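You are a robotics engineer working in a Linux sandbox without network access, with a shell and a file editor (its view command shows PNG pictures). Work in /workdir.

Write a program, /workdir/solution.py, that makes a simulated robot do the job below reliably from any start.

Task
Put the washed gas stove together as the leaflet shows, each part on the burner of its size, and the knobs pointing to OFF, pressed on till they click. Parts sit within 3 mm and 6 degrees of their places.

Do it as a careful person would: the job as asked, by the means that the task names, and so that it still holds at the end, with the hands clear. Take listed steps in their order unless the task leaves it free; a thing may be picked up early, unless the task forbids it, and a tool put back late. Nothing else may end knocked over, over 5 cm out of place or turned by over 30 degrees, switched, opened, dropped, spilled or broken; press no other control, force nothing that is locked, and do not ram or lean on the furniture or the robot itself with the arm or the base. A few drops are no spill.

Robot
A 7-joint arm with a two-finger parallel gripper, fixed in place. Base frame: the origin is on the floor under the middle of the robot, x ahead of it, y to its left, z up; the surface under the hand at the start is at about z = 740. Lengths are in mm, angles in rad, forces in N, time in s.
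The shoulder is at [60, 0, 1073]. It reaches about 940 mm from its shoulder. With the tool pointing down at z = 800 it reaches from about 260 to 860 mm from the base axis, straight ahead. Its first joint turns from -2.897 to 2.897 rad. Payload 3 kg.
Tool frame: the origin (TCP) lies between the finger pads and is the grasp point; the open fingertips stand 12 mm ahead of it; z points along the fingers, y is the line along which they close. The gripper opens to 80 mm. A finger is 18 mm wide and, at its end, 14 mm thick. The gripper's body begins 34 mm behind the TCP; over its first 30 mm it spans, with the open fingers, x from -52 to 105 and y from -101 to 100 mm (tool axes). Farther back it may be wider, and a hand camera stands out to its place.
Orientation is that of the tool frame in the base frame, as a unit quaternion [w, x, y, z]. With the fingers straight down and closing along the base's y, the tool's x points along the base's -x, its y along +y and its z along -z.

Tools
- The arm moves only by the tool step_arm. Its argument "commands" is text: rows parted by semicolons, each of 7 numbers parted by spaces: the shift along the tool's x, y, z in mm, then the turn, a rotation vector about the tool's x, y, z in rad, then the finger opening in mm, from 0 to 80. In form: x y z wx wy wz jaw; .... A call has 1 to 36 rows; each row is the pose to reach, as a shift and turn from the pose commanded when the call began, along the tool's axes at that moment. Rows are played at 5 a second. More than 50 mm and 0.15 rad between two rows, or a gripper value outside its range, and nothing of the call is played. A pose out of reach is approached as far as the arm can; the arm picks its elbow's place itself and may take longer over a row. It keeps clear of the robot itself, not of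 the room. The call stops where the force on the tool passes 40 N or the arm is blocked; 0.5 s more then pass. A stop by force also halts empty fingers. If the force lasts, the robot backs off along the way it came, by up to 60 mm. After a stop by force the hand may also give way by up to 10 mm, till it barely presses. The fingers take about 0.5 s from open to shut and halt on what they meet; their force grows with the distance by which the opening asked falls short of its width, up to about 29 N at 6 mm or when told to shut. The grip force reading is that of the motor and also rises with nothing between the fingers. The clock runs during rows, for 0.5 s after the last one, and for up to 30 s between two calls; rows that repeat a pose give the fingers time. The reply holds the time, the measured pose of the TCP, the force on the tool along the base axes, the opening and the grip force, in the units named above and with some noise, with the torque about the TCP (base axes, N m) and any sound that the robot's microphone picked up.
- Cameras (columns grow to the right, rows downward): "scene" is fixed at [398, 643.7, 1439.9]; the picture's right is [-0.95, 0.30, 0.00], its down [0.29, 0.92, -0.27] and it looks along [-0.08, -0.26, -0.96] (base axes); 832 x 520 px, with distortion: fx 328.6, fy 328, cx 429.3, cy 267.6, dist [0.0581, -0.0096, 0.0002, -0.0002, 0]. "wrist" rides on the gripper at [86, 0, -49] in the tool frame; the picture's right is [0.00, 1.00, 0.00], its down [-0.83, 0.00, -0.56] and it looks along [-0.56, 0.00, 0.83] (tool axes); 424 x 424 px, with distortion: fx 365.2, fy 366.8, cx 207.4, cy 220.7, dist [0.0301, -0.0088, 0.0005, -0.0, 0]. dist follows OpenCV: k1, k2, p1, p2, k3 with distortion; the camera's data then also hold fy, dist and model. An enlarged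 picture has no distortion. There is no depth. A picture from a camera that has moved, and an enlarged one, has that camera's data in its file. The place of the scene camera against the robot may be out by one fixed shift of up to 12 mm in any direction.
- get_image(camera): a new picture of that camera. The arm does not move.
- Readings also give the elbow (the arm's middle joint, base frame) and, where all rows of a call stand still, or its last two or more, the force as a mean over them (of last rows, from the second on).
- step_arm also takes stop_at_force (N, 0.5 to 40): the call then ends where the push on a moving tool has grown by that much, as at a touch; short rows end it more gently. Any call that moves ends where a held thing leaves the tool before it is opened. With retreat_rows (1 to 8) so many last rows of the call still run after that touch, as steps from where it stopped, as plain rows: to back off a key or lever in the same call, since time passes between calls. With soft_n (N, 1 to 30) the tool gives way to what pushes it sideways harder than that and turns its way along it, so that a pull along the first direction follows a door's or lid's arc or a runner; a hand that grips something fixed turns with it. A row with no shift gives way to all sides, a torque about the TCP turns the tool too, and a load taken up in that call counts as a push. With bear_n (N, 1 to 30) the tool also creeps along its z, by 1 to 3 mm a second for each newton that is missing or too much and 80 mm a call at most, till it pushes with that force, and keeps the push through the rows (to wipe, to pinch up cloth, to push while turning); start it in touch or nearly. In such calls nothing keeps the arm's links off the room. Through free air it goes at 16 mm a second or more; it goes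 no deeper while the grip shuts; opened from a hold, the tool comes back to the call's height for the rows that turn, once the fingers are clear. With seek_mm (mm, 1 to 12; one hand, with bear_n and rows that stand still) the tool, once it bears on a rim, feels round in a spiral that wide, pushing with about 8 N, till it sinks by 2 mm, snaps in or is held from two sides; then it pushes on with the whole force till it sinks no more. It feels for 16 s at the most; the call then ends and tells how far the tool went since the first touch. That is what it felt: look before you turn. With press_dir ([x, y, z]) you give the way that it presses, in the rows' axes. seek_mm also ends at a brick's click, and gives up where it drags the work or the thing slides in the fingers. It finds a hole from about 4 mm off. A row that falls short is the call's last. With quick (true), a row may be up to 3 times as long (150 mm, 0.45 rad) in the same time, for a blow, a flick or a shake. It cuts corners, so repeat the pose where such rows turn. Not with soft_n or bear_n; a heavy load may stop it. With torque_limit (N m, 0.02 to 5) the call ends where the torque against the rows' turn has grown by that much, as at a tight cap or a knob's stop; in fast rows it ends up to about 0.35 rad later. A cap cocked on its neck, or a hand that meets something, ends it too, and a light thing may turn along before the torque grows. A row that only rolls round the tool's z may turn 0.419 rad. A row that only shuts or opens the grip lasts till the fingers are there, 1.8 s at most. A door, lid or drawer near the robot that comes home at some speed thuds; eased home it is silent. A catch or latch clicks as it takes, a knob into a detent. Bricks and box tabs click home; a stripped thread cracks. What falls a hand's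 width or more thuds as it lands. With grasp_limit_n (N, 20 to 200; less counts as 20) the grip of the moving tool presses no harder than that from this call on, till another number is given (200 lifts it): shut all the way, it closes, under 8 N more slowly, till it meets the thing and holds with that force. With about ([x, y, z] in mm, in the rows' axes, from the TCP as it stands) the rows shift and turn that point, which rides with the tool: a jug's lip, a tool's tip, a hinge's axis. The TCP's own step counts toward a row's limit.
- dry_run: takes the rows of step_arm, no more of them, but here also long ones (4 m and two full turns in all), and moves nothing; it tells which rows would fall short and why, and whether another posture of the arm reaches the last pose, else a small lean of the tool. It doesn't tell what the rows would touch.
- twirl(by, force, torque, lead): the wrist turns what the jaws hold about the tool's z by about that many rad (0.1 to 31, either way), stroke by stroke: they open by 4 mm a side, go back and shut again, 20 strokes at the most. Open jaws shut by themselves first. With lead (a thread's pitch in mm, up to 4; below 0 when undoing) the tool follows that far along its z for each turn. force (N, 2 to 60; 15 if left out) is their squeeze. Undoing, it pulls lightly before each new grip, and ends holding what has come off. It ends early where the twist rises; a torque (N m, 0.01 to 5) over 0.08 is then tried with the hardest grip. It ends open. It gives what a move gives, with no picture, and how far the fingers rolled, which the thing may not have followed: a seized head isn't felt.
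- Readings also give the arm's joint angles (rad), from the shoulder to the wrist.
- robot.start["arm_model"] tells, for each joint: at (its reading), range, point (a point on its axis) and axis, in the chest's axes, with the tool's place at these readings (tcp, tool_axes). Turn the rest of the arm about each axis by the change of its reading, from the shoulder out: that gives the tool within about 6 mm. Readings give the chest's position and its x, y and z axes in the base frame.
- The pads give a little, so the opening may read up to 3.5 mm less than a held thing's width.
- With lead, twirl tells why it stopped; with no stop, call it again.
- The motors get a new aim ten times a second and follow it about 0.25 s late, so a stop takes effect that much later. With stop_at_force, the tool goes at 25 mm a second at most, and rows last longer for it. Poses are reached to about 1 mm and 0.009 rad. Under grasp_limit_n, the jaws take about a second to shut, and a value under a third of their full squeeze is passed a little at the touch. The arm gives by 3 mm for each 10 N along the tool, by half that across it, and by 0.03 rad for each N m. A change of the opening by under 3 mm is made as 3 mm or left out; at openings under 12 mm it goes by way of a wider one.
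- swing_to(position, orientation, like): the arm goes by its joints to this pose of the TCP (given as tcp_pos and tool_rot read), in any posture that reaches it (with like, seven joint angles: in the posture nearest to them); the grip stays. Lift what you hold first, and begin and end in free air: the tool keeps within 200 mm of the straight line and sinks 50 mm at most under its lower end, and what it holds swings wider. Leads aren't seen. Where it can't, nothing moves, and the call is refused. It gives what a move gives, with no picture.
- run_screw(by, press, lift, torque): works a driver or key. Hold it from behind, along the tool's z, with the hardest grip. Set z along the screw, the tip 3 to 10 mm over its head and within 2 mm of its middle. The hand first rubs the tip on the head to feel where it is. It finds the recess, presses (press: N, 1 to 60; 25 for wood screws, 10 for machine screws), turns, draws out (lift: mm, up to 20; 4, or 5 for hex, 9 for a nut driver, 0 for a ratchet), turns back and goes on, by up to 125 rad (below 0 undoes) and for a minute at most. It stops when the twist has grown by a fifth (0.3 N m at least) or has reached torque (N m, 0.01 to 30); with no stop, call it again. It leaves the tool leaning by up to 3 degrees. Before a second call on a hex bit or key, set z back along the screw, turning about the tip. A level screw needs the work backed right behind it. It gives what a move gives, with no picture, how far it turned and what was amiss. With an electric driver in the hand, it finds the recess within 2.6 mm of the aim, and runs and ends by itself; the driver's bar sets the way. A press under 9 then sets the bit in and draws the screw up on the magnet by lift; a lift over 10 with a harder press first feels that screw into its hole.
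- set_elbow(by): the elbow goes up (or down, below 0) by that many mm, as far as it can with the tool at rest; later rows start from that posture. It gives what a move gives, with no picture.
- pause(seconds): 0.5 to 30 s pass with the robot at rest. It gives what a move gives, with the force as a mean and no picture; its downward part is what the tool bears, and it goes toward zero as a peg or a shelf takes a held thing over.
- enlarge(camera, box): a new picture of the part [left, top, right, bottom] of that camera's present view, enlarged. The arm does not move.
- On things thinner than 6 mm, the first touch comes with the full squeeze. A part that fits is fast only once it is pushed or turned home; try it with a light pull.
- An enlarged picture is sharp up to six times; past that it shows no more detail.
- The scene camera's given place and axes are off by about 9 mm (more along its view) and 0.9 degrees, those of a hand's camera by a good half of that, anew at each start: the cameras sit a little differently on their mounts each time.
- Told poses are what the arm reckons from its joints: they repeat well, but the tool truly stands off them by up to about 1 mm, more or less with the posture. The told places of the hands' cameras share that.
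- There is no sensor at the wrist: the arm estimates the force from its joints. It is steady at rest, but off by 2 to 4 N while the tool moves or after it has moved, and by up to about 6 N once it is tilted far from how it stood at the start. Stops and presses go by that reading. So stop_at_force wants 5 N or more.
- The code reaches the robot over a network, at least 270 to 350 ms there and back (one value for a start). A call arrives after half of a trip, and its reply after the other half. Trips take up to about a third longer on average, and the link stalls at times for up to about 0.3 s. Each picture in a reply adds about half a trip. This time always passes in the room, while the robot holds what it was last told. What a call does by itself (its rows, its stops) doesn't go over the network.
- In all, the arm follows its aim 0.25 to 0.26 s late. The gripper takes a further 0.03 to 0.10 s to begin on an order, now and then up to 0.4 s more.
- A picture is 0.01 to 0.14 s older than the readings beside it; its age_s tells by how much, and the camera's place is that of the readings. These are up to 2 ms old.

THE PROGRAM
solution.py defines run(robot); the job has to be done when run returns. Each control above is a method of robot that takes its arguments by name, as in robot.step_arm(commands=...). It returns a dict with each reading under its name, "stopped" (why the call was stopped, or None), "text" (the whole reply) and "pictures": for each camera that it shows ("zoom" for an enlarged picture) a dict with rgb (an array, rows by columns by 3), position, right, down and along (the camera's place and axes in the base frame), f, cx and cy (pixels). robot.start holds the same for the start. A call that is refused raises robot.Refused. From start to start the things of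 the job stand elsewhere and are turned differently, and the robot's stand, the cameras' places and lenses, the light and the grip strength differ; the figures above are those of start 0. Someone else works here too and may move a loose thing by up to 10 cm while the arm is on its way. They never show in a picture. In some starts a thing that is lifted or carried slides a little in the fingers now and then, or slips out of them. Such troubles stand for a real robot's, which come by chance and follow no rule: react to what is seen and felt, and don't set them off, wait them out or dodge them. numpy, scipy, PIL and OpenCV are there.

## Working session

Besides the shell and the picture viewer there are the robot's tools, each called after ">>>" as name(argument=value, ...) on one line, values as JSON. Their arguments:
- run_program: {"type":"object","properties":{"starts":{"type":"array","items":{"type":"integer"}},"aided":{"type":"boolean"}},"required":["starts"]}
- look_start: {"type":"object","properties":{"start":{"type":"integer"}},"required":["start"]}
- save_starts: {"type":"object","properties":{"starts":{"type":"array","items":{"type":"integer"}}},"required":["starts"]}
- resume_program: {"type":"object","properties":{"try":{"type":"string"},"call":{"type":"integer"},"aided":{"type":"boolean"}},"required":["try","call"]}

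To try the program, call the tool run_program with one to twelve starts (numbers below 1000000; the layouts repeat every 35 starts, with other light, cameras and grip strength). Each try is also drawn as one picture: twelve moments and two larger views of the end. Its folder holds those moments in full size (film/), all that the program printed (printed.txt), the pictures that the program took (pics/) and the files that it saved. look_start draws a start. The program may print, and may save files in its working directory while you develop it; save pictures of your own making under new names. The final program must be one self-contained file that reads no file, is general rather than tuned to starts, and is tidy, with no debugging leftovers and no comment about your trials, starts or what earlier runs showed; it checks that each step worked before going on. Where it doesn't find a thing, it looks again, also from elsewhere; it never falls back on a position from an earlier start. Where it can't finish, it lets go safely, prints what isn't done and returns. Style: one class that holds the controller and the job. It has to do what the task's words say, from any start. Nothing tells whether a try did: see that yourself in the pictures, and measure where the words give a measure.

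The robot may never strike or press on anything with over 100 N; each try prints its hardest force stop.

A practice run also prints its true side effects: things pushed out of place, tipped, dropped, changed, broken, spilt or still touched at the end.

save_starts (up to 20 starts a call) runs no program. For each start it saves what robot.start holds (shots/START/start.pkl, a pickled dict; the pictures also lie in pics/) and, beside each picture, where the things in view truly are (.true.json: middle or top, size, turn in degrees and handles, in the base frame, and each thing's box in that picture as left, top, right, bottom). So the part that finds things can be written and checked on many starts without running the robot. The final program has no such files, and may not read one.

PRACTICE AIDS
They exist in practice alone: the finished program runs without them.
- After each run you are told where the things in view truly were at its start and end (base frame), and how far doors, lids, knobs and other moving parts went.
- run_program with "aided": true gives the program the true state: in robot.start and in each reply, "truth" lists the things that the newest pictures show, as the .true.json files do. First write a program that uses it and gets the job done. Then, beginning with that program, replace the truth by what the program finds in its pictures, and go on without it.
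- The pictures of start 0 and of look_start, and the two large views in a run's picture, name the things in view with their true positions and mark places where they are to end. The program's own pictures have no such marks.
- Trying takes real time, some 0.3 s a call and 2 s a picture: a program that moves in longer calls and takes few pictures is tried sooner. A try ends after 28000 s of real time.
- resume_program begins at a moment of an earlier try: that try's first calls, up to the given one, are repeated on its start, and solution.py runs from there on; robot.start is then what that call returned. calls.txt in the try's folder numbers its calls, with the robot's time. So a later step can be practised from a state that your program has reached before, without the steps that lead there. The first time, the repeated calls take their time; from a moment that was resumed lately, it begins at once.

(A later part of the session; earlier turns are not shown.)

```bash
cd /workdir; ls; cat build.sh; wc -l src/*.py; ls tries 2>/dev/null | tail -5
```

```text
build.sh
pics
runs
shots
solution.py
src
src_bak_c3
src_bak_c5
start0
tmp
#!/bin/bash
# build.sh [debug|final] [out]
cd /workdir; out=${2:-solution.py}
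files="src/head.py src/c_motion.py src/c_stove.py src/c_shapes.py"
[ -f src/c_find.py ] && files="$files src/c_find.py"
if [ -f src/c_job.py ]; then files="$files src/c_job.py"; else files="$files src/c_tmp.py"; fi
[ "$1" = final ] || files="$files src/debug.py"
cat $files > $out
  267 src/c_find.py
  446 src/c_job.py
  246 src/c_motion.py
  186 src/c_shapes.py
  180 src/c_stove.py
   14 src/c_tmp.py
  112 src/debug.py
   36 src/exp1.py
   32 src/exp2.py
   26 src/exp3.py
   25 src/exp4.py
   92 src/head.py
 1662 total
```

```bash
cd /workdir; cat src/head.py src/c_motion.py
```

```text
"""Puts the washed gas stove together: dishes, crowns, caps, pan supports, then the knobs.

Everything is found with the wrist camera, which is first calibrated on the red flame marks of
the stove. Parts are located by fitting their shapes to the edges in the pictures: where they
lie, in the fingers, and once more on their seats. Grips and paths are checked against a height
map of the surroundings and against the reach of the arm.

Poses are 4 x 4 matrices in the base frame, lengths in mm. The stove's frame has its origin on
the top plate under the middle burner, x to the right and y to the back. A part's frame has its
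origin under the middle of the part and z up; a knob points along its y.
"""
from contextlib import suppress
from itertools import cycle, product
from types import SimpleNamespace

import cv2
import numpy as np
from scipy.ndimage import maximum_filter
from scipy.optimize import least_squares
from scipy.spatial.transform import Rotation

COUNTER_Z = 740.0
STOVE_HEIGHT = 66.0
BOARD_HEIGHT = 8.0
BURNERS = {"large": -170.0, "small": 0.0, "medium": 170.0}
SOCKET_RADIUS = {"large": 28.0, "small": 18.0, "medium": 23.0}
STEM_Y = -130.0
FLAME_MARKS = np.array([[x + dx, y, 0.5] for x in BURNERS.values()
                        for dx, y in ((-29.5, -131.0), (-21.0, -155.8))])
SHOULDER = np.array([60.0, 0.0, 1073.0])
DOWN = np.diag([-1.0, 1.0, -1.0, 1.0])
MAP_CORNER, MAP_CELL, MAP_SIZE = np.array([-500.0, -1100.0]), 2.0, (1150, 900)
# Room kept round things, how far under the top of the boards the fingertips may go, and the cost of it.
MARGINS = ((15, 0, 0.0), (10, 0, 0.6), (6, 0, 2.0), (4, 2, 5.0), (2, BOARD_HEIGHT, 12.0))
OUTLINE, CREASE, GROOVE, PAINT = 1, 2, 3, 4
KINDS = ("drip dish", "burner crown", "burner cap", "pan support", "knob")
SIZED = KINDS[:3]
MIDDLE = dict(zip(KINDS, (6.0, 13.0, 9.0, 10.0, 13.0)))
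SEAT_LEVEL = dict(zip(KINDS, (0.0, 10.0, 24.0, 0.0, 3.0)))
ENGAGEMENT = dict(zip(KINDS, (18.0, 8.0, 6.0, 12.0, 12.0)))
WAIST = {"burner crown": 14.0, "burner cap": 8.75, "knob": 7.5}
# How a knob can lie other than upright: its tilt, the direction of that, and its turn about its own axis.
KNOB_RESTS = [*product([180], range(0, 180, 45), [0]), *product([134], range(0, 360, 15), [0]),
              *product([90], range(0, 360, 30), range(0, 360, 45))]
GOOD_FIT = 0.6
STAND_OFF = 70.0
MOST_TWIST = 0.6
DEG = np.pi / 180


def shift(x=0.0, y=0.0, z=0.0):
    pose = np.eye(4)
    pose[:3, 3] = x, y, z
    return pose


def turn(x=0.0, y=0.0, z=0.0):
    pose = np.eye(4)
    pose[:3, :3] = cv2.Rodrigues(np.array([x, y, z], float))[0]
    return pose


def nudge(change):
    return shift(*change[:3]) @ turn(*change[3:6])


def difference(start, end):
    """The shift and rotation vector that lead from one pose to the other, in the first's axes."""
    step = np.linalg.inv(start) @ end
    return np.r_[step[:3, 3], Rotation.from_matrix(step[:3, :3]).as_rotvec()]


def apply(pose, points):
    return np.asarray(points, float) @ pose[:3, :3].T + pose[:3, 3]


def unit(vectors):
    return vectors / (np.linalg.norm(vectors, axis=-1, keepdims=True) + 1e-12)


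def wrap(angle):
    return (angle + np.pi) % (2 * np.pi) - np.pi


def block(xs, ys, zs):
    return np.array(list(product(xs, ys, zs)), float)


def circle(radius, z, angles):
    return np.c_[radius * np.cos(angles), radius * np.sin(angles), np.full(len(angles), z)]


class StoveAssembler:
    """Holds the controller and the job."""

    def __init__(self, robot):
        self.robot = robot
        self.note(robot.start)
        self.aim = self.tool.copy()
        self.jaw = float(np.clip(self.width, 0, 80))
        self.mount = np.linalg.inv(self.tool) @ self.told_camera(robot.start["pictures"]["wrist"])
        self.camera_error = np.zeros(6)
        self.last_view = None
        self.stove = None
        self.leaflet = None
        self.leaflet_half_width = 270
        self.parts = [SimpleNamespace(kind=kind, size=size if kind in SIZED else None, pose=None, burner=None,
                                      in_hand=None, strayed=False, failures=0, tried=[])
                      for kind in KINDS for size in BURNERS]
        self.held = None
        self.hold = None
        self.vacated = []
        self.shapes = {}
        self.hand_clouds = {}

    # ------------------------------------------------------------------ moving

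    def note(self, reply):
        w, x, y, z = reply["tool_rot"]
        self.tool = shift(*reply["tcp_pos"])
        self.tool[:3, :3] = Rotation.from_quat([x, y, z, w]).as_matrix()
        self.width = reply["width"]
        self.reply = reply

    def play(self, poses, pressing=False, **options):
        """Moves through the poses, one to a row; tells whether the last one was reached."""
        for first in range(0, len(poses), 36):
            rows = poses[first:first + 36]
            commands = "; ".join(" ".join(f"{v:.4f}" for v in (*difference(self.aim, pose), self.jaw))
                                 for pose in rows)
            self.note(self.robot.step_arm(commands=commands, **options))
            if self.reply["stopped"] or "out of reach" in self.reply["text"]:
                self.aim = self.tool.copy()
                return False
            # The robot keeps its own commanded pose; this copy is drawn gently to the readings.
            far = np.linalg.norm(rows[-1][:3, 3] - self.aim[:3, 3]) > 100
            gain = 0.0 if pressing else 0.6 if far else 0.2
            self.aim = rows[-1] @ nudge(gain * difference(rows[-1], self.tool))
        return True

    @staticmethod
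    def heading(pose):
        """Splits a tool pose into the yaw that the last joint can take and the remaining lean."""
        azimuth = np.arctan2(pose[1, 3], pose[0, 3] - SHOULDER[0])
        yaw = np.arctan2(-pose[1, 0] - pose[0, 1], pose[1, 1] - pose[0, 0])
        yaw = azimuth + 0.78 + wrap(yaw - azimuth - 0.78)
        return yaw, difference(turn(z=yaw) @ DOWN, pose)[3:]

    def line(self, start, end, step=30.0, eased=True, swing=0.11):
        """Poses along a straight line, at most a step apart, that keeps away from the shoulder."""
        (yaw0, lean0), (yaw1, lean1) = self.heading(start), self.heading(end)
        track = np.linspace(start[:3, 3], end[:3, 3], 41)
        away = track[:, :2] - SHOULDER[:2]
        radii = np.linalg.norm(away, axis=1, keepdims=True)
        track[:, :2] += unit(away) * np.maximum(0.0, min(380.0, *radii[[0, -1], 0]) - radii)
        lengths = np.r_[0, np.cumsum(np.linalg.norm(np.diff(track, axis=0), axis=1) + 1e-9)]
        span = max(lengths[-1] / step, (abs(yaw1 - yaw0) + np.linalg.norm(lean1 - lean0)) / swing)
        speeds = np.ones(int(span) + (3 if eased else 1))
        if eased:
            speeds[[0, 1, -2, -1]] = 0.3, 0.7, 0.7, 0.3
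        return [shift(*(np.interp(s * lengths[-1], lengths, axis) for axis in track.T))
                @ turn(z=(1 - s) * yaw0 + s * yaw1) @ DOWN @ turn(*((1 - s) * lean0 + s * lean1))
                for s in np.cumsum(speeds) / speeds.sum()]

    def glide(self, goal, step=30.0, **options):
        return self.play(self.line(self.aim, goal, step, step > 5) + [goal], **options)

    def route(self, start, goal, cloud, ground):
        """Up, across and down, no higher than the hand and its load need to clear everything.
        Where the direct way strains the arm, the hand stands upright on the way."""
        middle = self.line(start, goal, np.inf, swing=np.inf)[1]
        upright = shift(*middle[:3, 3]) @ turn(z=self.heading(middle)[0]) @ DOWN
        routes = []
        for stops in ([start, goal], [start, upright, goal]):
            level = -np.inf
            for pose in [start] + [p for a, b in zip(stops, stops[1:]) for p in self.line(a, b, 15.0)]:
                points = apply(pose, cloud)
                level = max(level, pose[2, 3] + np.max(self.height_at(ground, points) - points[:, 2]) + 14)
            corners = [start, *(shift(z=max(0.0, level - pose[2, 3])) @ pose for pose in stops), goal]
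            poses = [pose for a, b in zip(corners, corners[1:]) if np.abs(a - b).max() > 1e-3
                     for pose in self.line(a, b, 28.0 if self.held else 42.0)] + [goal]
            routes.append((np.isinf(self.strain(np.array(poses))).sum(), poses))
            if not routes[-1][0]:
                break
        return min(routes, key=lambda route: route[0])[1]

    def untwist(self, cloud, ground):
        """Takes out the twist that the upper arm gathers on long ways, before that runs the first
        joint to its end."""
        if abs(self.reply["joint angles"][2]) > MOST_TWIST:
            self.note(self.robot.set_elbow(by=150))
        if abs(self.reply["joint angles"][2]) > MOST_TWIST:
            points = apply(self.aim, cloud) + circle(25, 0, np.arange(6) * np.pi / 3)[:, None]
            rise = max(0.0, np.max(self.height_at(ground, points) - points[..., 2]) + 60)
            if rise == 0 or self.glide(shift(z=rise) @ self.aim):
                _, lift, twist, elbow, _, bend, roll = self.reply["joint angles"]
                x, y, _ = self.tool[:3, 3] - 207 * self.tool[:3, 2] - SHOULDER
                posture = [float(np.arctan2(y, x)), float(lift * np.cos(twist)), 0.0, elbow, 0.0, bend, roll]
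                with suppress(self.robot.Refused):
                    self.note(self.robot.swing_to(position=self.reply["tcp_pos"], orientation=self.reply["tool_rot"],
                                                  like=posture))
                    self.aim = self.tool.copy()

    def travel(self, goal):
        """Goes to a pose over everything in the way; tells whether it got there with its load."""
        cloud = np.vstack(self.hand_cloud(max(self.width, self.jaw)))
        if self.held:
            cloud = np.vstack([cloud, apply(self.held.in_hand, self.shape(self.held).corners)])
        ground = self.height_maps(self.held)[0]
        for _ in range(3):
            self.untwist(cloud, ground)
            self.play(self.route(self.aim, goal, cloud, ground))
            if self.reply["stopped"]:
                return False
            if self.reply["elbow"][2] < SHOULDER[2] + 20:
                self.note(self.robot.set_elbow(by=150))
            if np.all(np.abs(difference(self.tool, goal)) < np.repeat([3, 0.04], 3)):
                return True
        return False

    def grip(self, opening, rows):
        self.jaw = float(opening)
        self.play([self.aim] * rows, pressing=True)

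    # ------------------------------------------------------------------ reach and clearance

    @staticmethod
    def strain(poses):
        """How near each tool pose takes the arm to its limits; infinite beyond them."""
        along, facing = poses[:, :3, 2], -poses[:, :3, 0]
        flange = poses[:, :3, 3] - 207 * along - SHOULDER
        forearm = unit(flange * [1, 1, 0]) - [0, 0, 0.5]
        for _ in range(4):
            offset = unit(forearm - along * np.sum(forearm * along, 1, keepdims=True))
            wrist = flange - 88 * offset
            span = np.linalg.norm(wrist, axis=1)
            slope = (np.arcsin(wrist[:, 2] / span) - 0.2116
                     - np.arccos(np.clip((span ** 2 + 47624) / (785.6 * span), -1, 1)))[:, None]
            outward = unit(wrist * [1, 1, 0])
            forearm = outward * np.cos(slope) + [0, 0, 1] * np.sin(slope)
        under = outward * np.sin(slope) - [0, 0, 1] * np.cos(slope)
        twist = np.arctan2(np.abs(np.sum(np.cross(forearm, under) * along, 1)), np.sum(under * along, 1))
        bend = np.arccos(np.clip(np.sum(forearm * along, 1), -1, 1))
        roll = np.arctan2(np.sum(np.cross(offset, facing) * along, 1), np.sum(offset * facing, 1))
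        slack = np.array([(709 - span) / 25, (span - 213) / 30, (bend - 0.22) / 0.3, (2.7 - bend) / 0.4,
                          (1.3 - twist) / 0.6, (2.72 - np.abs(wrap(roll + 0.785))) / 0.4,
                          (1085 - poses[:, 2, 3]) / 5])
        return np.where(slack.min(0) < 0, np.inf, 3 * np.sum(np.clip(1 - slack, 0, 1) ** 2, 0))

    @staticmethod
    def finger_blocks(opening):
        half = opening / 2
        return [np.vstack([block((-10, 10), (side * half, side * (half + thick)), [z])
                           for z, thick in ((12, 14), (-34, 26))]) for side in (-1, 1)]

    def hand_cloud(self, opening):
        """Points on the fingers, and on the rest of the hand, in the tool's frame."""
        def skin(corners, spacing):
            edges = corners[[1, 2, 4]] - corners[0]
            counts = np.ceil(np.linalg.norm(edges, axis=1) / spacing).astype(int) + 1
            grid = block(*(np.linspace(0, 1, n) for n in counts[::-1]))
            grid = grid[((grid == 0) | (grid == 1)).any(1)]
            weights = np.prod(np.where(block(*[(0, 1)] * 3)[None], grid[:, None], 1 - grid[:, None]), 2)
            return weights @ corners

        opening = round(opening)
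        if opening not in self.hand_clouds:
            body = [skin(block(*box), spacing) for *box, spacing in (
                ((-20, 20), (-102, 102), (-34, -55), 7), ((-28, 28), (-102, 102), (-55, -105), 12),
                ((-53, -20), (-18, 18), (-48, -88), 8), ((74, 106), (-18, 18), (-43, -85), 8),
                ((20, 76), (-16, 16), (-62, -100), 10))]
            body += [circle(radius, z, np.arange(0, 360, 15) * DEG)
                     for radius, z in ((50, -110), (60, -140), (65, -180), (80, -220), (90, -270))]
            self.hand_clouds[opening] = (np.vstack([skin(c, 5) for c in self.finger_blocks(opening)]),
                                         np.vstack(body))
        return self.hand_clouds[opening]

    def fixtures(self):
        """Convex blocks for the stove, the leaflet and the fitted back of the counter."""
        if self.stove is None:
            return [block((-500, 1300), (-1100, 1200), [COUNTER_Z + 160])]
        blocks = [block((-262, 262), (-172, 102), [0]), block((195, 215), (100, 122), [-25]),
                  block((-900, 900), (480, 900), [500]), block((470, 900), (275, 480), [220])]
        for size, x in BURNERS.items():
            blocks += [circle(radius, z, np.arange(0, 360, 20) * DEG) + [x, y, 0]
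                       for radius, y, z in ((SOCKET_RADIUS[size], 0, 18), (3, STEM_Y, 15))]
        sides = -self.leaflet_half_width, self.leaflet_half_width
        return ([apply(self.stove, corners) for corners in blocks]
                + [apply(self.leaflet, block(sides, (y, 240), [min(2.1 * (y + 6), 280)])) for y in range(0, 138, 6)])

    def height_maps(self, without=None):
        """The top of everything but one part, widened by each of the margins."""
        blocks = self.fixtures() + [apply(part.pose, piece) for part in self.parts
                                    if part is not without and part.pose is not None
                                    for piece in self.shape(part).pieces]
        heights = np.zeros(MAP_SIZE, np.float32)
        for corners in sorted(blocks, key=lambda corners: corners[:, 2].max()):
            self.fill(heights, (corners[:, :2] - MAP_CORNER) / MAP_CELL, corners[:, 2].max())
        discs = (cv2.getStructuringElement(cv2.MORPH_ELLIPSE, (2 * int(margin / MAP_CELL) + 1,) * 2)
                 for margin, _, _ in MARGINS)
        return [cv2.max(cv2.dilate(heights, disc), float(self.board_level() - depth))
                for disc, (_, depth, _) in zip(discs, MARGINS)]

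    def board_level(self):
        return BOARD_HEIGHT + (COUNTER_Z if self.stove is None else self.stove[2, 3] - STOVE_HEIGHT)

    @staticmethod
    def fill(canvas, corners, value):
        hull = cv2.convexHull(np.rint(np.clip(corners, -4000, 4000) * 16).astype(np.int32))
        cv2.fillConvexPoly(canvas, hull, float(value), shift=4)

    @staticmethod
    def height_at(heights, points):
        cell = np.rint((points[..., :2] - MAP_CORNER) / MAP_CELL).astype(int)
        return heights[cell[..., 1].clip(0, MAP_SIZE[0] - 1), cell[..., 0].clip(0, MAP_SIZE[1] - 1)]

    def crowding(self, pose, opening, maps):
        """How near the hand comes to other things on its way down to a pose."""
        fingers, body = (apply(pose, points) for points in self.hand_cloud(opening))
        for heights, (margin, _, cost) in zip(maps, MARGINS):
            under_body = np.maximum(self.height_at(heights, body), self.board_level())
            if (np.all(fingers[:, 2] > self.height_at(heights, fingers) - 0.3)
                    and np.all(body[:, 2] > under_body + 1.5 + 0.6 * margin)):
                return cost
        return np.inf

    def cheapest(self, poses, costs, opening, maps):
        """Of tool poses with their own costs, the best one that is in reach and clear of things."""
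        costs = np.asarray(costs) + self.strain(np.array(poses))
        best, lowest = None, np.inf
        for i in np.argsort(costs):
            if costs[i] >= lowest:
                break
            cost = costs[i] + self.crowding(poses[i], opening, maps)
            if cost < lowest:
                best, lowest = i, cost
        return best, lowest
```

```bash
cd /workdir; cat src/c_job.py | head -420
```

```text
    # ------------------------------------------------------------------ choosing grips

    def grips(self, part, for_pressing, finely):
        """Ways to hold a part: the tool's pose in the part's frame, the opening, the width that
        the fingers should then read, and a cost."""
        across, around = 2 * self.radius(part), range(0, 360, 5 if finely else 15)
        pitches = range(-66, 67, 3) if finely else (0, -10, 10, -20, 20, -28, 28, -36, 36, -44, 44)
        frame = np.eye(4)
        # Each hold: yaws, the pinched point, the roll, the level of the fingertips, the width, a cost.
        if self.overturned(part, part.pose):
            waist, axis = apply(part.pose, [0, 0, WAIST[part.kind]]), part.pose[:3, 2]
            frame = np.linalg.inv(part.pose) @ shift(*waist) @ turn(z=np.arctan2(axis[1], axis[0]))
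            floor = max(self.lowest(part, part.pose), self.height_at(self.height_maps(part)[-1], waist))
            holds = [(around if axis[2] < -0.99 else (0, 180), (0, 0, 0), 0, max(floor + 0.5 - waist[2], -depth),
                      across, cost) for depth, cost in ((10, 0), (4, 3))]
        elif part.kind == "drip dish":
            holds = [(around, (0, -61 * side, 8.5), -9 * side, 4.6, 0, 0) for side in (-1, 1)]
        elif part.kind == "burner crown":
            holds = [(around, (0, 0, 14), 0, 4, across, 0), (around, (0, 0, 14), 0, 10, across, 2)]
        elif part.kind == "burner cap":
            holds = [(around, (0, 0, 9), 0, 4, across, 0), (around, (0, 0, 9), 0, 7, across, 3)]
        elif part.kind == "pan support":
            holds = [(range(45, 360, 90), (43 * side, 0, 49), 0, 40, 6, 0.3 * (side > 0)) for side in (-1, 1)]
        else:
            holds = [((90, 270), (0, 0, 21), 0, 16.5, 11, 0)]
            if for_pressing:
                pitches = 0, -6, 6
            else:
                holds += [(around, (0, 0, 9), 0, 3, across, 1), (around, (0, 0, 12), 0, 9.5, across, 3)]
        grips = []
        for (yaws, pinch, roll, tips, width, cost), pitch in product(holds, pitches):
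            sin, cos = np.sin(pitch * DEG), np.cos(pitch * DEG)
            x = 10 * np.clip(sin, -0.5, 0.5)
            z = 12 - (pinch[2] - tips - abs(10 - abs(x)) * abs(sin)) / cos
            hold = shift(*pinch) @ DOWN @ turn(x=roll * DEG) @ turn(y=-pitch * DEG) @ shift(-x, 0, -z)
            grips += [SimpleNamespace(pose=frame @ turn(z=yaw * DEG) @ hold, opening=min(width + 14, 80),
                                      width=width, cost=cost + (pitch / 20) ** 2) for yaw in yaws]
        return grips

    def plan(self, part, goals, for_pressing=False):
        """The best grip with which the part can be taken and also be put at one of the goals."""
        if not goals:
            return None
        maps = self.height_maps(part)
        plan = self.best_grip(part, self.grips(part, for_pressing, False), goals, maps)
        if plan.cost > 12 and not for_pressing:
            finer = self.best_grip(part, self.grips(part, for_pressing, True), goals, maps)
            plan = min(plan, finer, key=lambda option: option.cost)
        return plan if np.isfinite(plan.cost) else None

    def best_grip(self, part, grips, goals, maps):
        """Weighs grips by reach and room at both ends. Those that were tried in vain count as worse."""
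        picks = np.array([part.pose @ grip.pose for grip in grips])
        costs = (np.array([grip.cost for grip in grips]) + self.strain(picks)
                 + 0.5 * self.strain(picks @ shift(z=-STAND_OFF))
                 + (picks[:, 2, 1] / 0.25) ** 2 + (1 - picks[:, 2, 2] ** 2) * 3)
        for old in part.tried:
            costs += 1.5 * ((np.linalg.norm((picks - old)[:, :3, 3], axis=1) < 12)
                            & (np.abs(picks[:, :3, 1] @ old[:3, 1]) > 0.95))
        best = SimpleNamespace(cost=np.inf)
        for i in np.argsort(costs):
            if costs[i] >= best.cost - 0.5:
                break
            cost = costs[i] + max(self.crowding(pose, grips[i].opening, maps)
                                  for pose in (picks[i], picks[i] @ shift(z=-STAND_OFF)))
            if cost < best.cost:
                goal, further = self.choose_goal(picks[i], grips[i].pose, grips[i].opening, goals, maps)
                if cost + further < best.cost:
                    best = SimpleNamespace(grip=grips[i], goal=goal, cost=cost + further)
        return best

    def choose_goal(self, start, grip, opening, goals, maps):
        """Of the poses at which a part may end, the one best reached from a tool pose."""
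        def raised(pose):
            return shift(z=max(0.0, self.stove[2, 3] + 70 - pose[2, 3])) @ pose

        tools = np.array(goals) @ grip
        slope = np.abs(tools[:, 2, 1])
        costs = np.where(slope < 0.2, 5 * slope + 0.5 * self.strain(tools @ shift(z=-STAND_OFF)), np.inf)
        for i in np.flatnonzero(np.isfinite(costs)):
            way = np.array(self.line(raised(start), raised(tools[i]), 120.0, eased=False, swing=0.4))
            costs[i] += 6 * np.isinf(self.strain(way)).mean() + 0.06 * len(way)
        best, cost = self.cheapest(tools, costs, opening, maps)
        return None if best is None else goals[best], cost

    def seat(self, part, burner):
        return self.stove @ shift(BURNERS[burner], STEM_Y * (part.kind == "knob"), SEAT_LEVEL[part.kind])

    def seats(self, part, burner):
        step = {"pan support": 90, "knob": 360}.get(part.kind, 15)
        return [self.seat(part, burner) @ turn(z=yaw * DEG) for yaw in range(0, 360, step)]

    @staticmethod
    def misplacement(part, pose, goal):
        """How far a pose is from a goal: aside and above in mm, tipped and turned in degrees."""
        local = np.linalg.inv(goal) @ pose
        yaw = np.arctan2(local[1, 0] - local[0, 1], local[0, 0] + local[1, 1])
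        turned = {"pan support": wrap(4 * yaw) / 4, "knob": yaw}.get(part.kind, 0.0)
        return np.hypot(*local[:2, 3]), local[2, 3], np.arccos(min(local[2, 2], 1)) / DEG, abs(turned) / DEG

    # ------------------------------------------------------------------ taking and putting

    def approach(self, part, goals, for_pressing):
        """Brings the open hand before a part, till a close look confirms the planned grip."""
        overturned = self.overturned(part, part.pose)
        for _ in range(6):
            plan = self.plan(part, goals, for_pressing)
            if plan is None or self.overturned(part, part.pose) != overturned:
                break
            self.jaw = plan.grip.opening
            if not self.travel(part.pose @ plan.grip.pose @ shift(z=-STAND_OFF)):
                part.tried.append(part.pose @ plan.grip.pose)
            view = self.look()
            pose, quality = self.locate(part, part.pose, [view])
            if quality < GOOD_FIT or not (part.strayed or self.looks_right(part, pose, [view])):
                self.look_for(part, part.pose[:3, 3])
                continue
            part.pose = pose
            target = pose @ plan.grip.pose
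            if (np.all(np.abs(difference(self.tool @ shift(z=STAND_OFF), target)) < np.repeat([8, 0.12], 3))
                    and np.isfinite(self.crowding(target, self.jaw, self.height_maps(part)))):
                return plan
        return None

    def take(self, part, goals, for_pressing=False):
        """Grips a part and lifts it. If it is held, returns the goal that suits the grip."""
        plan = self.approach(part, goals, for_pressing)
        if plan is None:
            return None
        target = part.pose @ plan.grip.pose
        part.tried.append(target)
        if not (self.glide(target @ shift(z=-26), 12) and self.still_there(part) and self.creep(target)):
            self.glide(self.aim @ shift(z=-STAND_OFF), 12)
            return None
        self.grip(0, 5)
        self.hold = SimpleNamespace(grip=plan.grip, origin=part.pose)
        if not self.fingers_full():
            self.let_go()
            return None
        self.held, part.in_hand, part.burner = part, np.linalg.inv(self.tool) @ part.pose, None
        if abs(part.pose[2, 3] - self.board_level()) < 2.5 and part.pose[2, 2] > np.cos(3 * DEG):
            self.vacated.append(shift(*part.pose[:2, 3], self.board_level()))
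        start = self.aim
        self.play(self.line(start, shift(z=12) @ start, 3) + self.line(shift(z=12) @ start, shift(z=37) @ start, 8))
        return plan.goal if self.check_load() else None

    def still_there(self, part):
        """A last look before the fingers go round a part."""
        view = self.look()
        free = self.clear_of_others(view, part, part.pose)
        pose, quality = self.fit(part, part.pose, [view], [free], (4, 4, 3, 0.06, 0.06, 0.05), True)
        return quality > 0.52 and np.linalg.norm((pose - part.pose)[:3, 3]) < 4

    def creep(self, goal):
        """A slow move that gives up only at a touch that is felt again and again."""
        return any(self.glide(goal, 1.0, stop_at_force=force) for force in (8, 9))

    def fingers_full(self):
        return abs(self.width - self.hold.grip.width) < 4.5

    def let_go(self):
        self.held = None
        self.grip(self.hold.grip.opening, 3)
        start = self.aim
        self.play(self.line(start, start @ shift(z=-20), 4)
                  + self.line(start @ shift(z=-20), start @ shift(z=-STAND_OFF), 20))

    def fit_in_hand(self, part, view):
        """The held part's pose and how well it fits. It may have slid in the fingers, and a wide
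        one, which is held off its middle, may have drooped."""
        spread = (3, 3, 3, 0.02, 0.02, 0.02) if part.kind == "knob" else (4, 4, 3, 0.06, 0.06, 0.05)
        droops = [(0, -0.085), (0, 0.085), (-0.1, 0), (0.1, 0), (0, -0.17), (0, 0.17)] * (self.radius(part) > 50)
        stages = ([np.eye(4)], [shift(z=3.5), shift(z=6), *(turn(*axis) for axis in droops[:2])],
                  [shift(x) for x in (-12, -8, -4, 4, 8, 12)],
                  [shift(x, 0, z) @ turn(*axis) for x, z, axis in product((-6, 0, 6), (0, 4), [(0, 0), *droops])])
        pose, quality = self.tool @ part.in_hand, -1.0
        for slides, margin in zip(stages, (0.0, 0.03, 0.05, 0.05)):
            other = max((self.fit(part, self.tool @ slide @ part.in_hand, [view], [view.free], spread, True)
                         for slide in slides), key=lambda fit: fit[1])
            if other[1] > quality + margin:
                pose, quality = other
            if quality > 0.82:
                break
        return pose, quality

    def check_load(self):
        """Measures how the part sits in the fingers. If it is gone, it is searched for."""
        part = self.held
        if self.fingers_full():
            pose, quality = self.fit_in_hand(part, self.look())
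            if quality > GOOD_FIT:
                part.in_hand = np.linalg.inv(self.tool) @ pose
            if quality > GOOD_FIT or self.hold.grip.width > 0:
                return True
        self.let_go()
        self.look_for(part, (self.tool @ shift(z=STAND_OFF) @ part.in_hand)[:3, 3])
        return False

    def carry(self, goal):
        """Brings the held part to a pose; tells whether it is there and still held."""
        for _ in range(2):
            arrived = self.travel(goal @ np.linalg.inv(self.held.in_hand))
            if not self.check_load():
                break
            if arrived:
                return True
        return False

    def lower(self, goal, engagement):
        """Lowers the held part onto a goal till it is borne; returns how far above it stays."""
        part = self.held
        target = goal @ np.linalg.inv(part.in_hand)
        above, entry = shift(z=engagement + 6) @ target, shift(z=engagement + 3) @ target
        if self.play(self.line(self.aim, above, 4, False) + self.line(above, entry, 1.2, False) + [entry]):
            self.aim[:2, 3] += 0.7 * (self.tool - self.aim)[:2, 3]
            self.play([entry] + self.line(entry, shift(z=-3) @ target, 0.8, False), stop_at_force=6)
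        part.pose = self.tool @ part.in_hand
        return self.tool[2, 3] - target[2, 3]

    def put(self, goal, engagement):
        """Carries the held part to a goal and sets it down, trying a little to each side if it
        catches on the way in. Tells whether it rests there, still in the fingers."""
        part, hover = self.held, shift(z=engagement + 16) @ goal
        if not self.carry(hover):
            return False
        for offset in (np.zeros(3), *circle(1.4, 0, np.arange(0, 360, 90) * DEG),
                       *circle(2.8, 0, np.arange(30, 360, 60) * DEG)):
            if part.kind == "knob":
                offset = offset + self.mark_offset(self.last_view)
            if self.lower(shift(*offset) @ goal, engagement) < max(engagement / 2, 4) or not engagement:
                return True
            self.glide(hover @ np.linalg.inv(part.in_hand), 6)
            if not self.check_load():
                break
        return False

    def put_back(self):
        """Returns a part that is still held to where it was taken, or else sets it straight down."""
        part = self.held
        if part and not self.put(self.hold.origin, 0) and self.held:
            self.glide(shift(z=self.board_level() - (self.tool @ part.in_hand)[2, 3]) @ self.aim, 1.0, stop_at_force=6)
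            part.pose = self.tool @ part.in_hand
        if self.held:
            self.let_go()

    def press(self):
        """Pushes the held knob down its stem, a little at a time, till it clicks."""
        start = self.aim
        for _ in range(13):
            if self.heard_click() or not self.glide(shift(z=-1.5) @ self.aim, 0.55, pressing=True):
                break
        clicked = self.heard_click()
        self.glide(shift(z=self.tool[2, 3] - start[2, 3] + 0.5) @ start, 2, pressing=True)
        return clicked

    def heard_click(self):
        return any(sound in line for line in self.reply["text"].splitlines() if "heard" in line
                   for sound in ("snap", "click"))

    def is_seated(self, part, burner, view, allowed):
        """Measures a part on its seat, if need be from a second side. One that is farther aside than
        allowed, or not down and straight, counts as loose again, as does all that rests on it."""
        seat = min(self.seats(part, burner), key=lambda seat: np.abs(seat - part.pose).max())
        views = [view]
        for again in (False, True):
            if again:
                views.append(self.look_at(seat[:3, 3], 110 + 1.5 * self.radius(part), 34, 75))
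            pose, quality = self.locate(part, seat, views)
            aside, above, tipped, turned = self.misplacement(part, pose, seat)
            if quality > 0.55 and aside < allowed and abs(above) < 2.6 and tipped < 4.5 and turned < 4.5:
                part.pose, part.burner = seat, burner
                return True
        part.pose, part.burner = pose, None
        for other in self.parts:
            if other.burner == burner and KINDS.index(part.kind) < KINDS.index(other.kind) < KINDS.index("knob"):
                other.burner = None
        return False

    def loose_parts(self, but=None):
        return [part for part in self.parts if not part.burner and part is not but]

    def blockers(self, part, burner):
        """The other loose parts that lie over a seat, the highest first."""
        seat = self.seat(part, burner)
        return sorted((other for other in self.loose_parts(part) if other.pose is not None
                       and other.pose[2, 3] > self.stove[2, 3] - 20
                       and np.linalg.norm((other.pose - seat)[:2, 3]) < self.radius(part) + self.radius(other)),
                      key=lambda other: -apply(other.pose, self.shape(other).corners)[:, 2].max())

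    def clear_spots(self, part, on_plate):
        """Empty places on the front of the top plate, or else where parts lay before."""
        heights = self.height_maps(part)[0]
        spots = [self.stove @ shift(x, -120) for x in (-85, 85, 228)] if on_plate else self.vacated
        footprint = np.vstack([circle(share * self.radius(part), 0, np.arange(25)) for share in (0.3, 0.7, 1.0)])
        return [spot for spot in spots if self.height_at(heights, apply(spot, footprint)).max() < spot[2, 3] + 1]

    def free_spots(self, part):
        """Poses at which a part can wait for its turn."""
        knob = part.kind == "knob"
        return [spot @ turn(z=yaw * DEG) for spot in self.clear_spots(part, knob)
                for yaw in (range(-75, 136, 15) if knob else range(0, 360, 30))]

    def righting_poses(self, part, tilt):
        """Poses just over the top plate in which a part is tilted towards the front. A cap or crown,
        which would roll off on its side, is held so low that the stove's edge swings it round in
        the fingers on the way in."""
        lean, waist = turn(x=tilt * DEG), shift(z=-WAIST[part.kind])
        spins = [lean @ turn(z=spin * DEG) @ waist for spin in range(0, 360, 5)]
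        highest = np.inf if part.kind == "knob" else 15.5
        return [spot @ shift(z=min(2.5 - self.lowest(part, spin), highest)) @ spin
                for spot in self.clear_spots(part, True) for spin in spins]

    def turn_up(self, part):
        """Turns an overturned part, each time as far as a change of the hand's lean allows; tells
        whether it is upright in the end."""
        for _ in range(3):
            if not self.overturned(part, part.pose):
                break
            options = (self.righting_poses(part, tilt) for tilt in (0, 25, 50, 90, 100, 110, 180)
                       if np.cos(min(tilt + 85, 180) * DEG) <= part.pose[2, 2])
            goal = self.take(part, next((goals for goals in options if self.effort(part, goals) < 20), []))
            if goal is not None and self.carry(shift(*self.stove[:3, 1] * -80) @ goal):
                self.glide(goal @ np.linalg.inv(part.in_hand), 3)
                self.let_go()
                part.pose = goal
            self.put_back()
            self.look_for(part, part.pose[:3, 3])
        return not self.overturned(part, part.pose)

    def set_aside(self, part):
        if self.overturned(part, part.pose):
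            return self.turn_up(part)
        goal = self.take(part, self.free_spots(part))
        if goal is not None and self.put(goal, 0):
            self.let_go()
            return True
        self.put_back()
        return False

    def effort(self, part, goals, for_pressing=False):
        plan = self.plan(part, goals, for_pressing)
        return np.inf if plan is None else plan.cost

    def make_room(self, part, goals):
        """Sets aside a loose neighbour that leaves the hand no room at a part or at its goals."""
        others = [other for other in self.loose_parts(part) if other.pose is not None]
        for other in sorted(others, key=lambda other: min(np.linalg.norm((other.pose - pose)[:3, 3])
                                                          for pose in (part.pose, *goals[:1])))[:4]:
            lying, other.pose = other.pose, None
            in_the_way = self.plan(part, goals) is not None
            other.pose = lying
            if in_the_way and self.set_aside(other):
                return

    def rescue_knobs(self):
        """Sets aside at once any knob that the assembled burners would put out of reach."""
        others, knobs = self.parts[:-3], self.parts[-3:]
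        for knob in knobs:
            if knob.pose is None:
                continue
            lying = [part.pose for part in others]
            for part, burner in zip(others, cycle(BURNERS)):
                part.pose = self.seat(part, burner)
            later = min(self.effort(knob, self.seats(knob, "small"), True), self.effort(knob, self.free_spots(knob)))
            for part, pose in zip(others, lying):
                part.pose = pose
            if later > 6 and self.effort(knob, self.free_spots(knob)) < later - 2:
                self.set_aside(knob)

    def install(self, part, burner):
        """One try at taking a part and seating it; tells whether it worked."""
        knob, seats = part.kind == "knob", self.seats(part, burner)
        if part.pose is None:
            self.look_for(part, self.stove[:3, 3])
        if not (self.turn_up(part) and all(self.set_aside(other) for other in self.blockers(part, burner))):
            return False
        relayed = knob and self.effort(part, seats, True) > 7
        goals = self.free_spots(part) if relayed else seats
        if self.plan(part, goals) is None:
            self.make_room(part, goals)
        if relayed and not self.set_aside(part) and self.plan(part, seats, True) is None:
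            return False
        goal = self.take(part, seats, knob)
        if goal is None or not self.put(goal, ENGAGEMENT[part.kind]):
            self.put_back()
            return False
        clicked = not knob or self.press()
        self.let_go()
        if self.is_seated(part, burner, self.look(), 2.0 if part.failures < 3 else 2.7) and not clicked:
            part.burner = None
        return part.burner is not None

    # ------------------------------------------------------------------ the job

    @staticmethod
    def name(part):
        return f"{part.size} {part.kind}" if part.size else part.kind

    def install_all(self):
        """Seats the loose parts kind by kind; one that gives trouble waits behind the others of its kind."""
        while loose := self.loose_parts():
            part = min(loose, key=lambda part: (KINDS.index(part.kind), part.failures, part.pose is None))
            if part.failures >= 7:
                raise RuntimeError(f"the {self.name(part)} could not be seated")
            taken = [other.burner for other in self.parts if other.kind == part.kind]
            burner = part.size or min((burner for burner in BURNERS if burner not in taken),
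                                      key=lambda burner: len(self.blockers(part, burner)))
            if not self.install(part, burner):
                part.failures += 1
                part.strayed = True
                self.identify([self.look_at(part.pose[:3, 3], 330, 22, 70 * (part.failures % 3) - 50)])

    def inspect(self):
        """Looks at each burner once more; tells whether all is still in place. The crowns are hidden
        by now, but the caps rest on them."""
        for burner in ("large", "medium", "small"):
            view = self.look_at(apply(self.stove, [BURNERS[burner], -50, 20]), 290, 20, 0)
            for part in self.parts:
                if part.burner == burner and part.kind != "burner crown":
                    self.is_seated(part, burner, view, 2.9)
```

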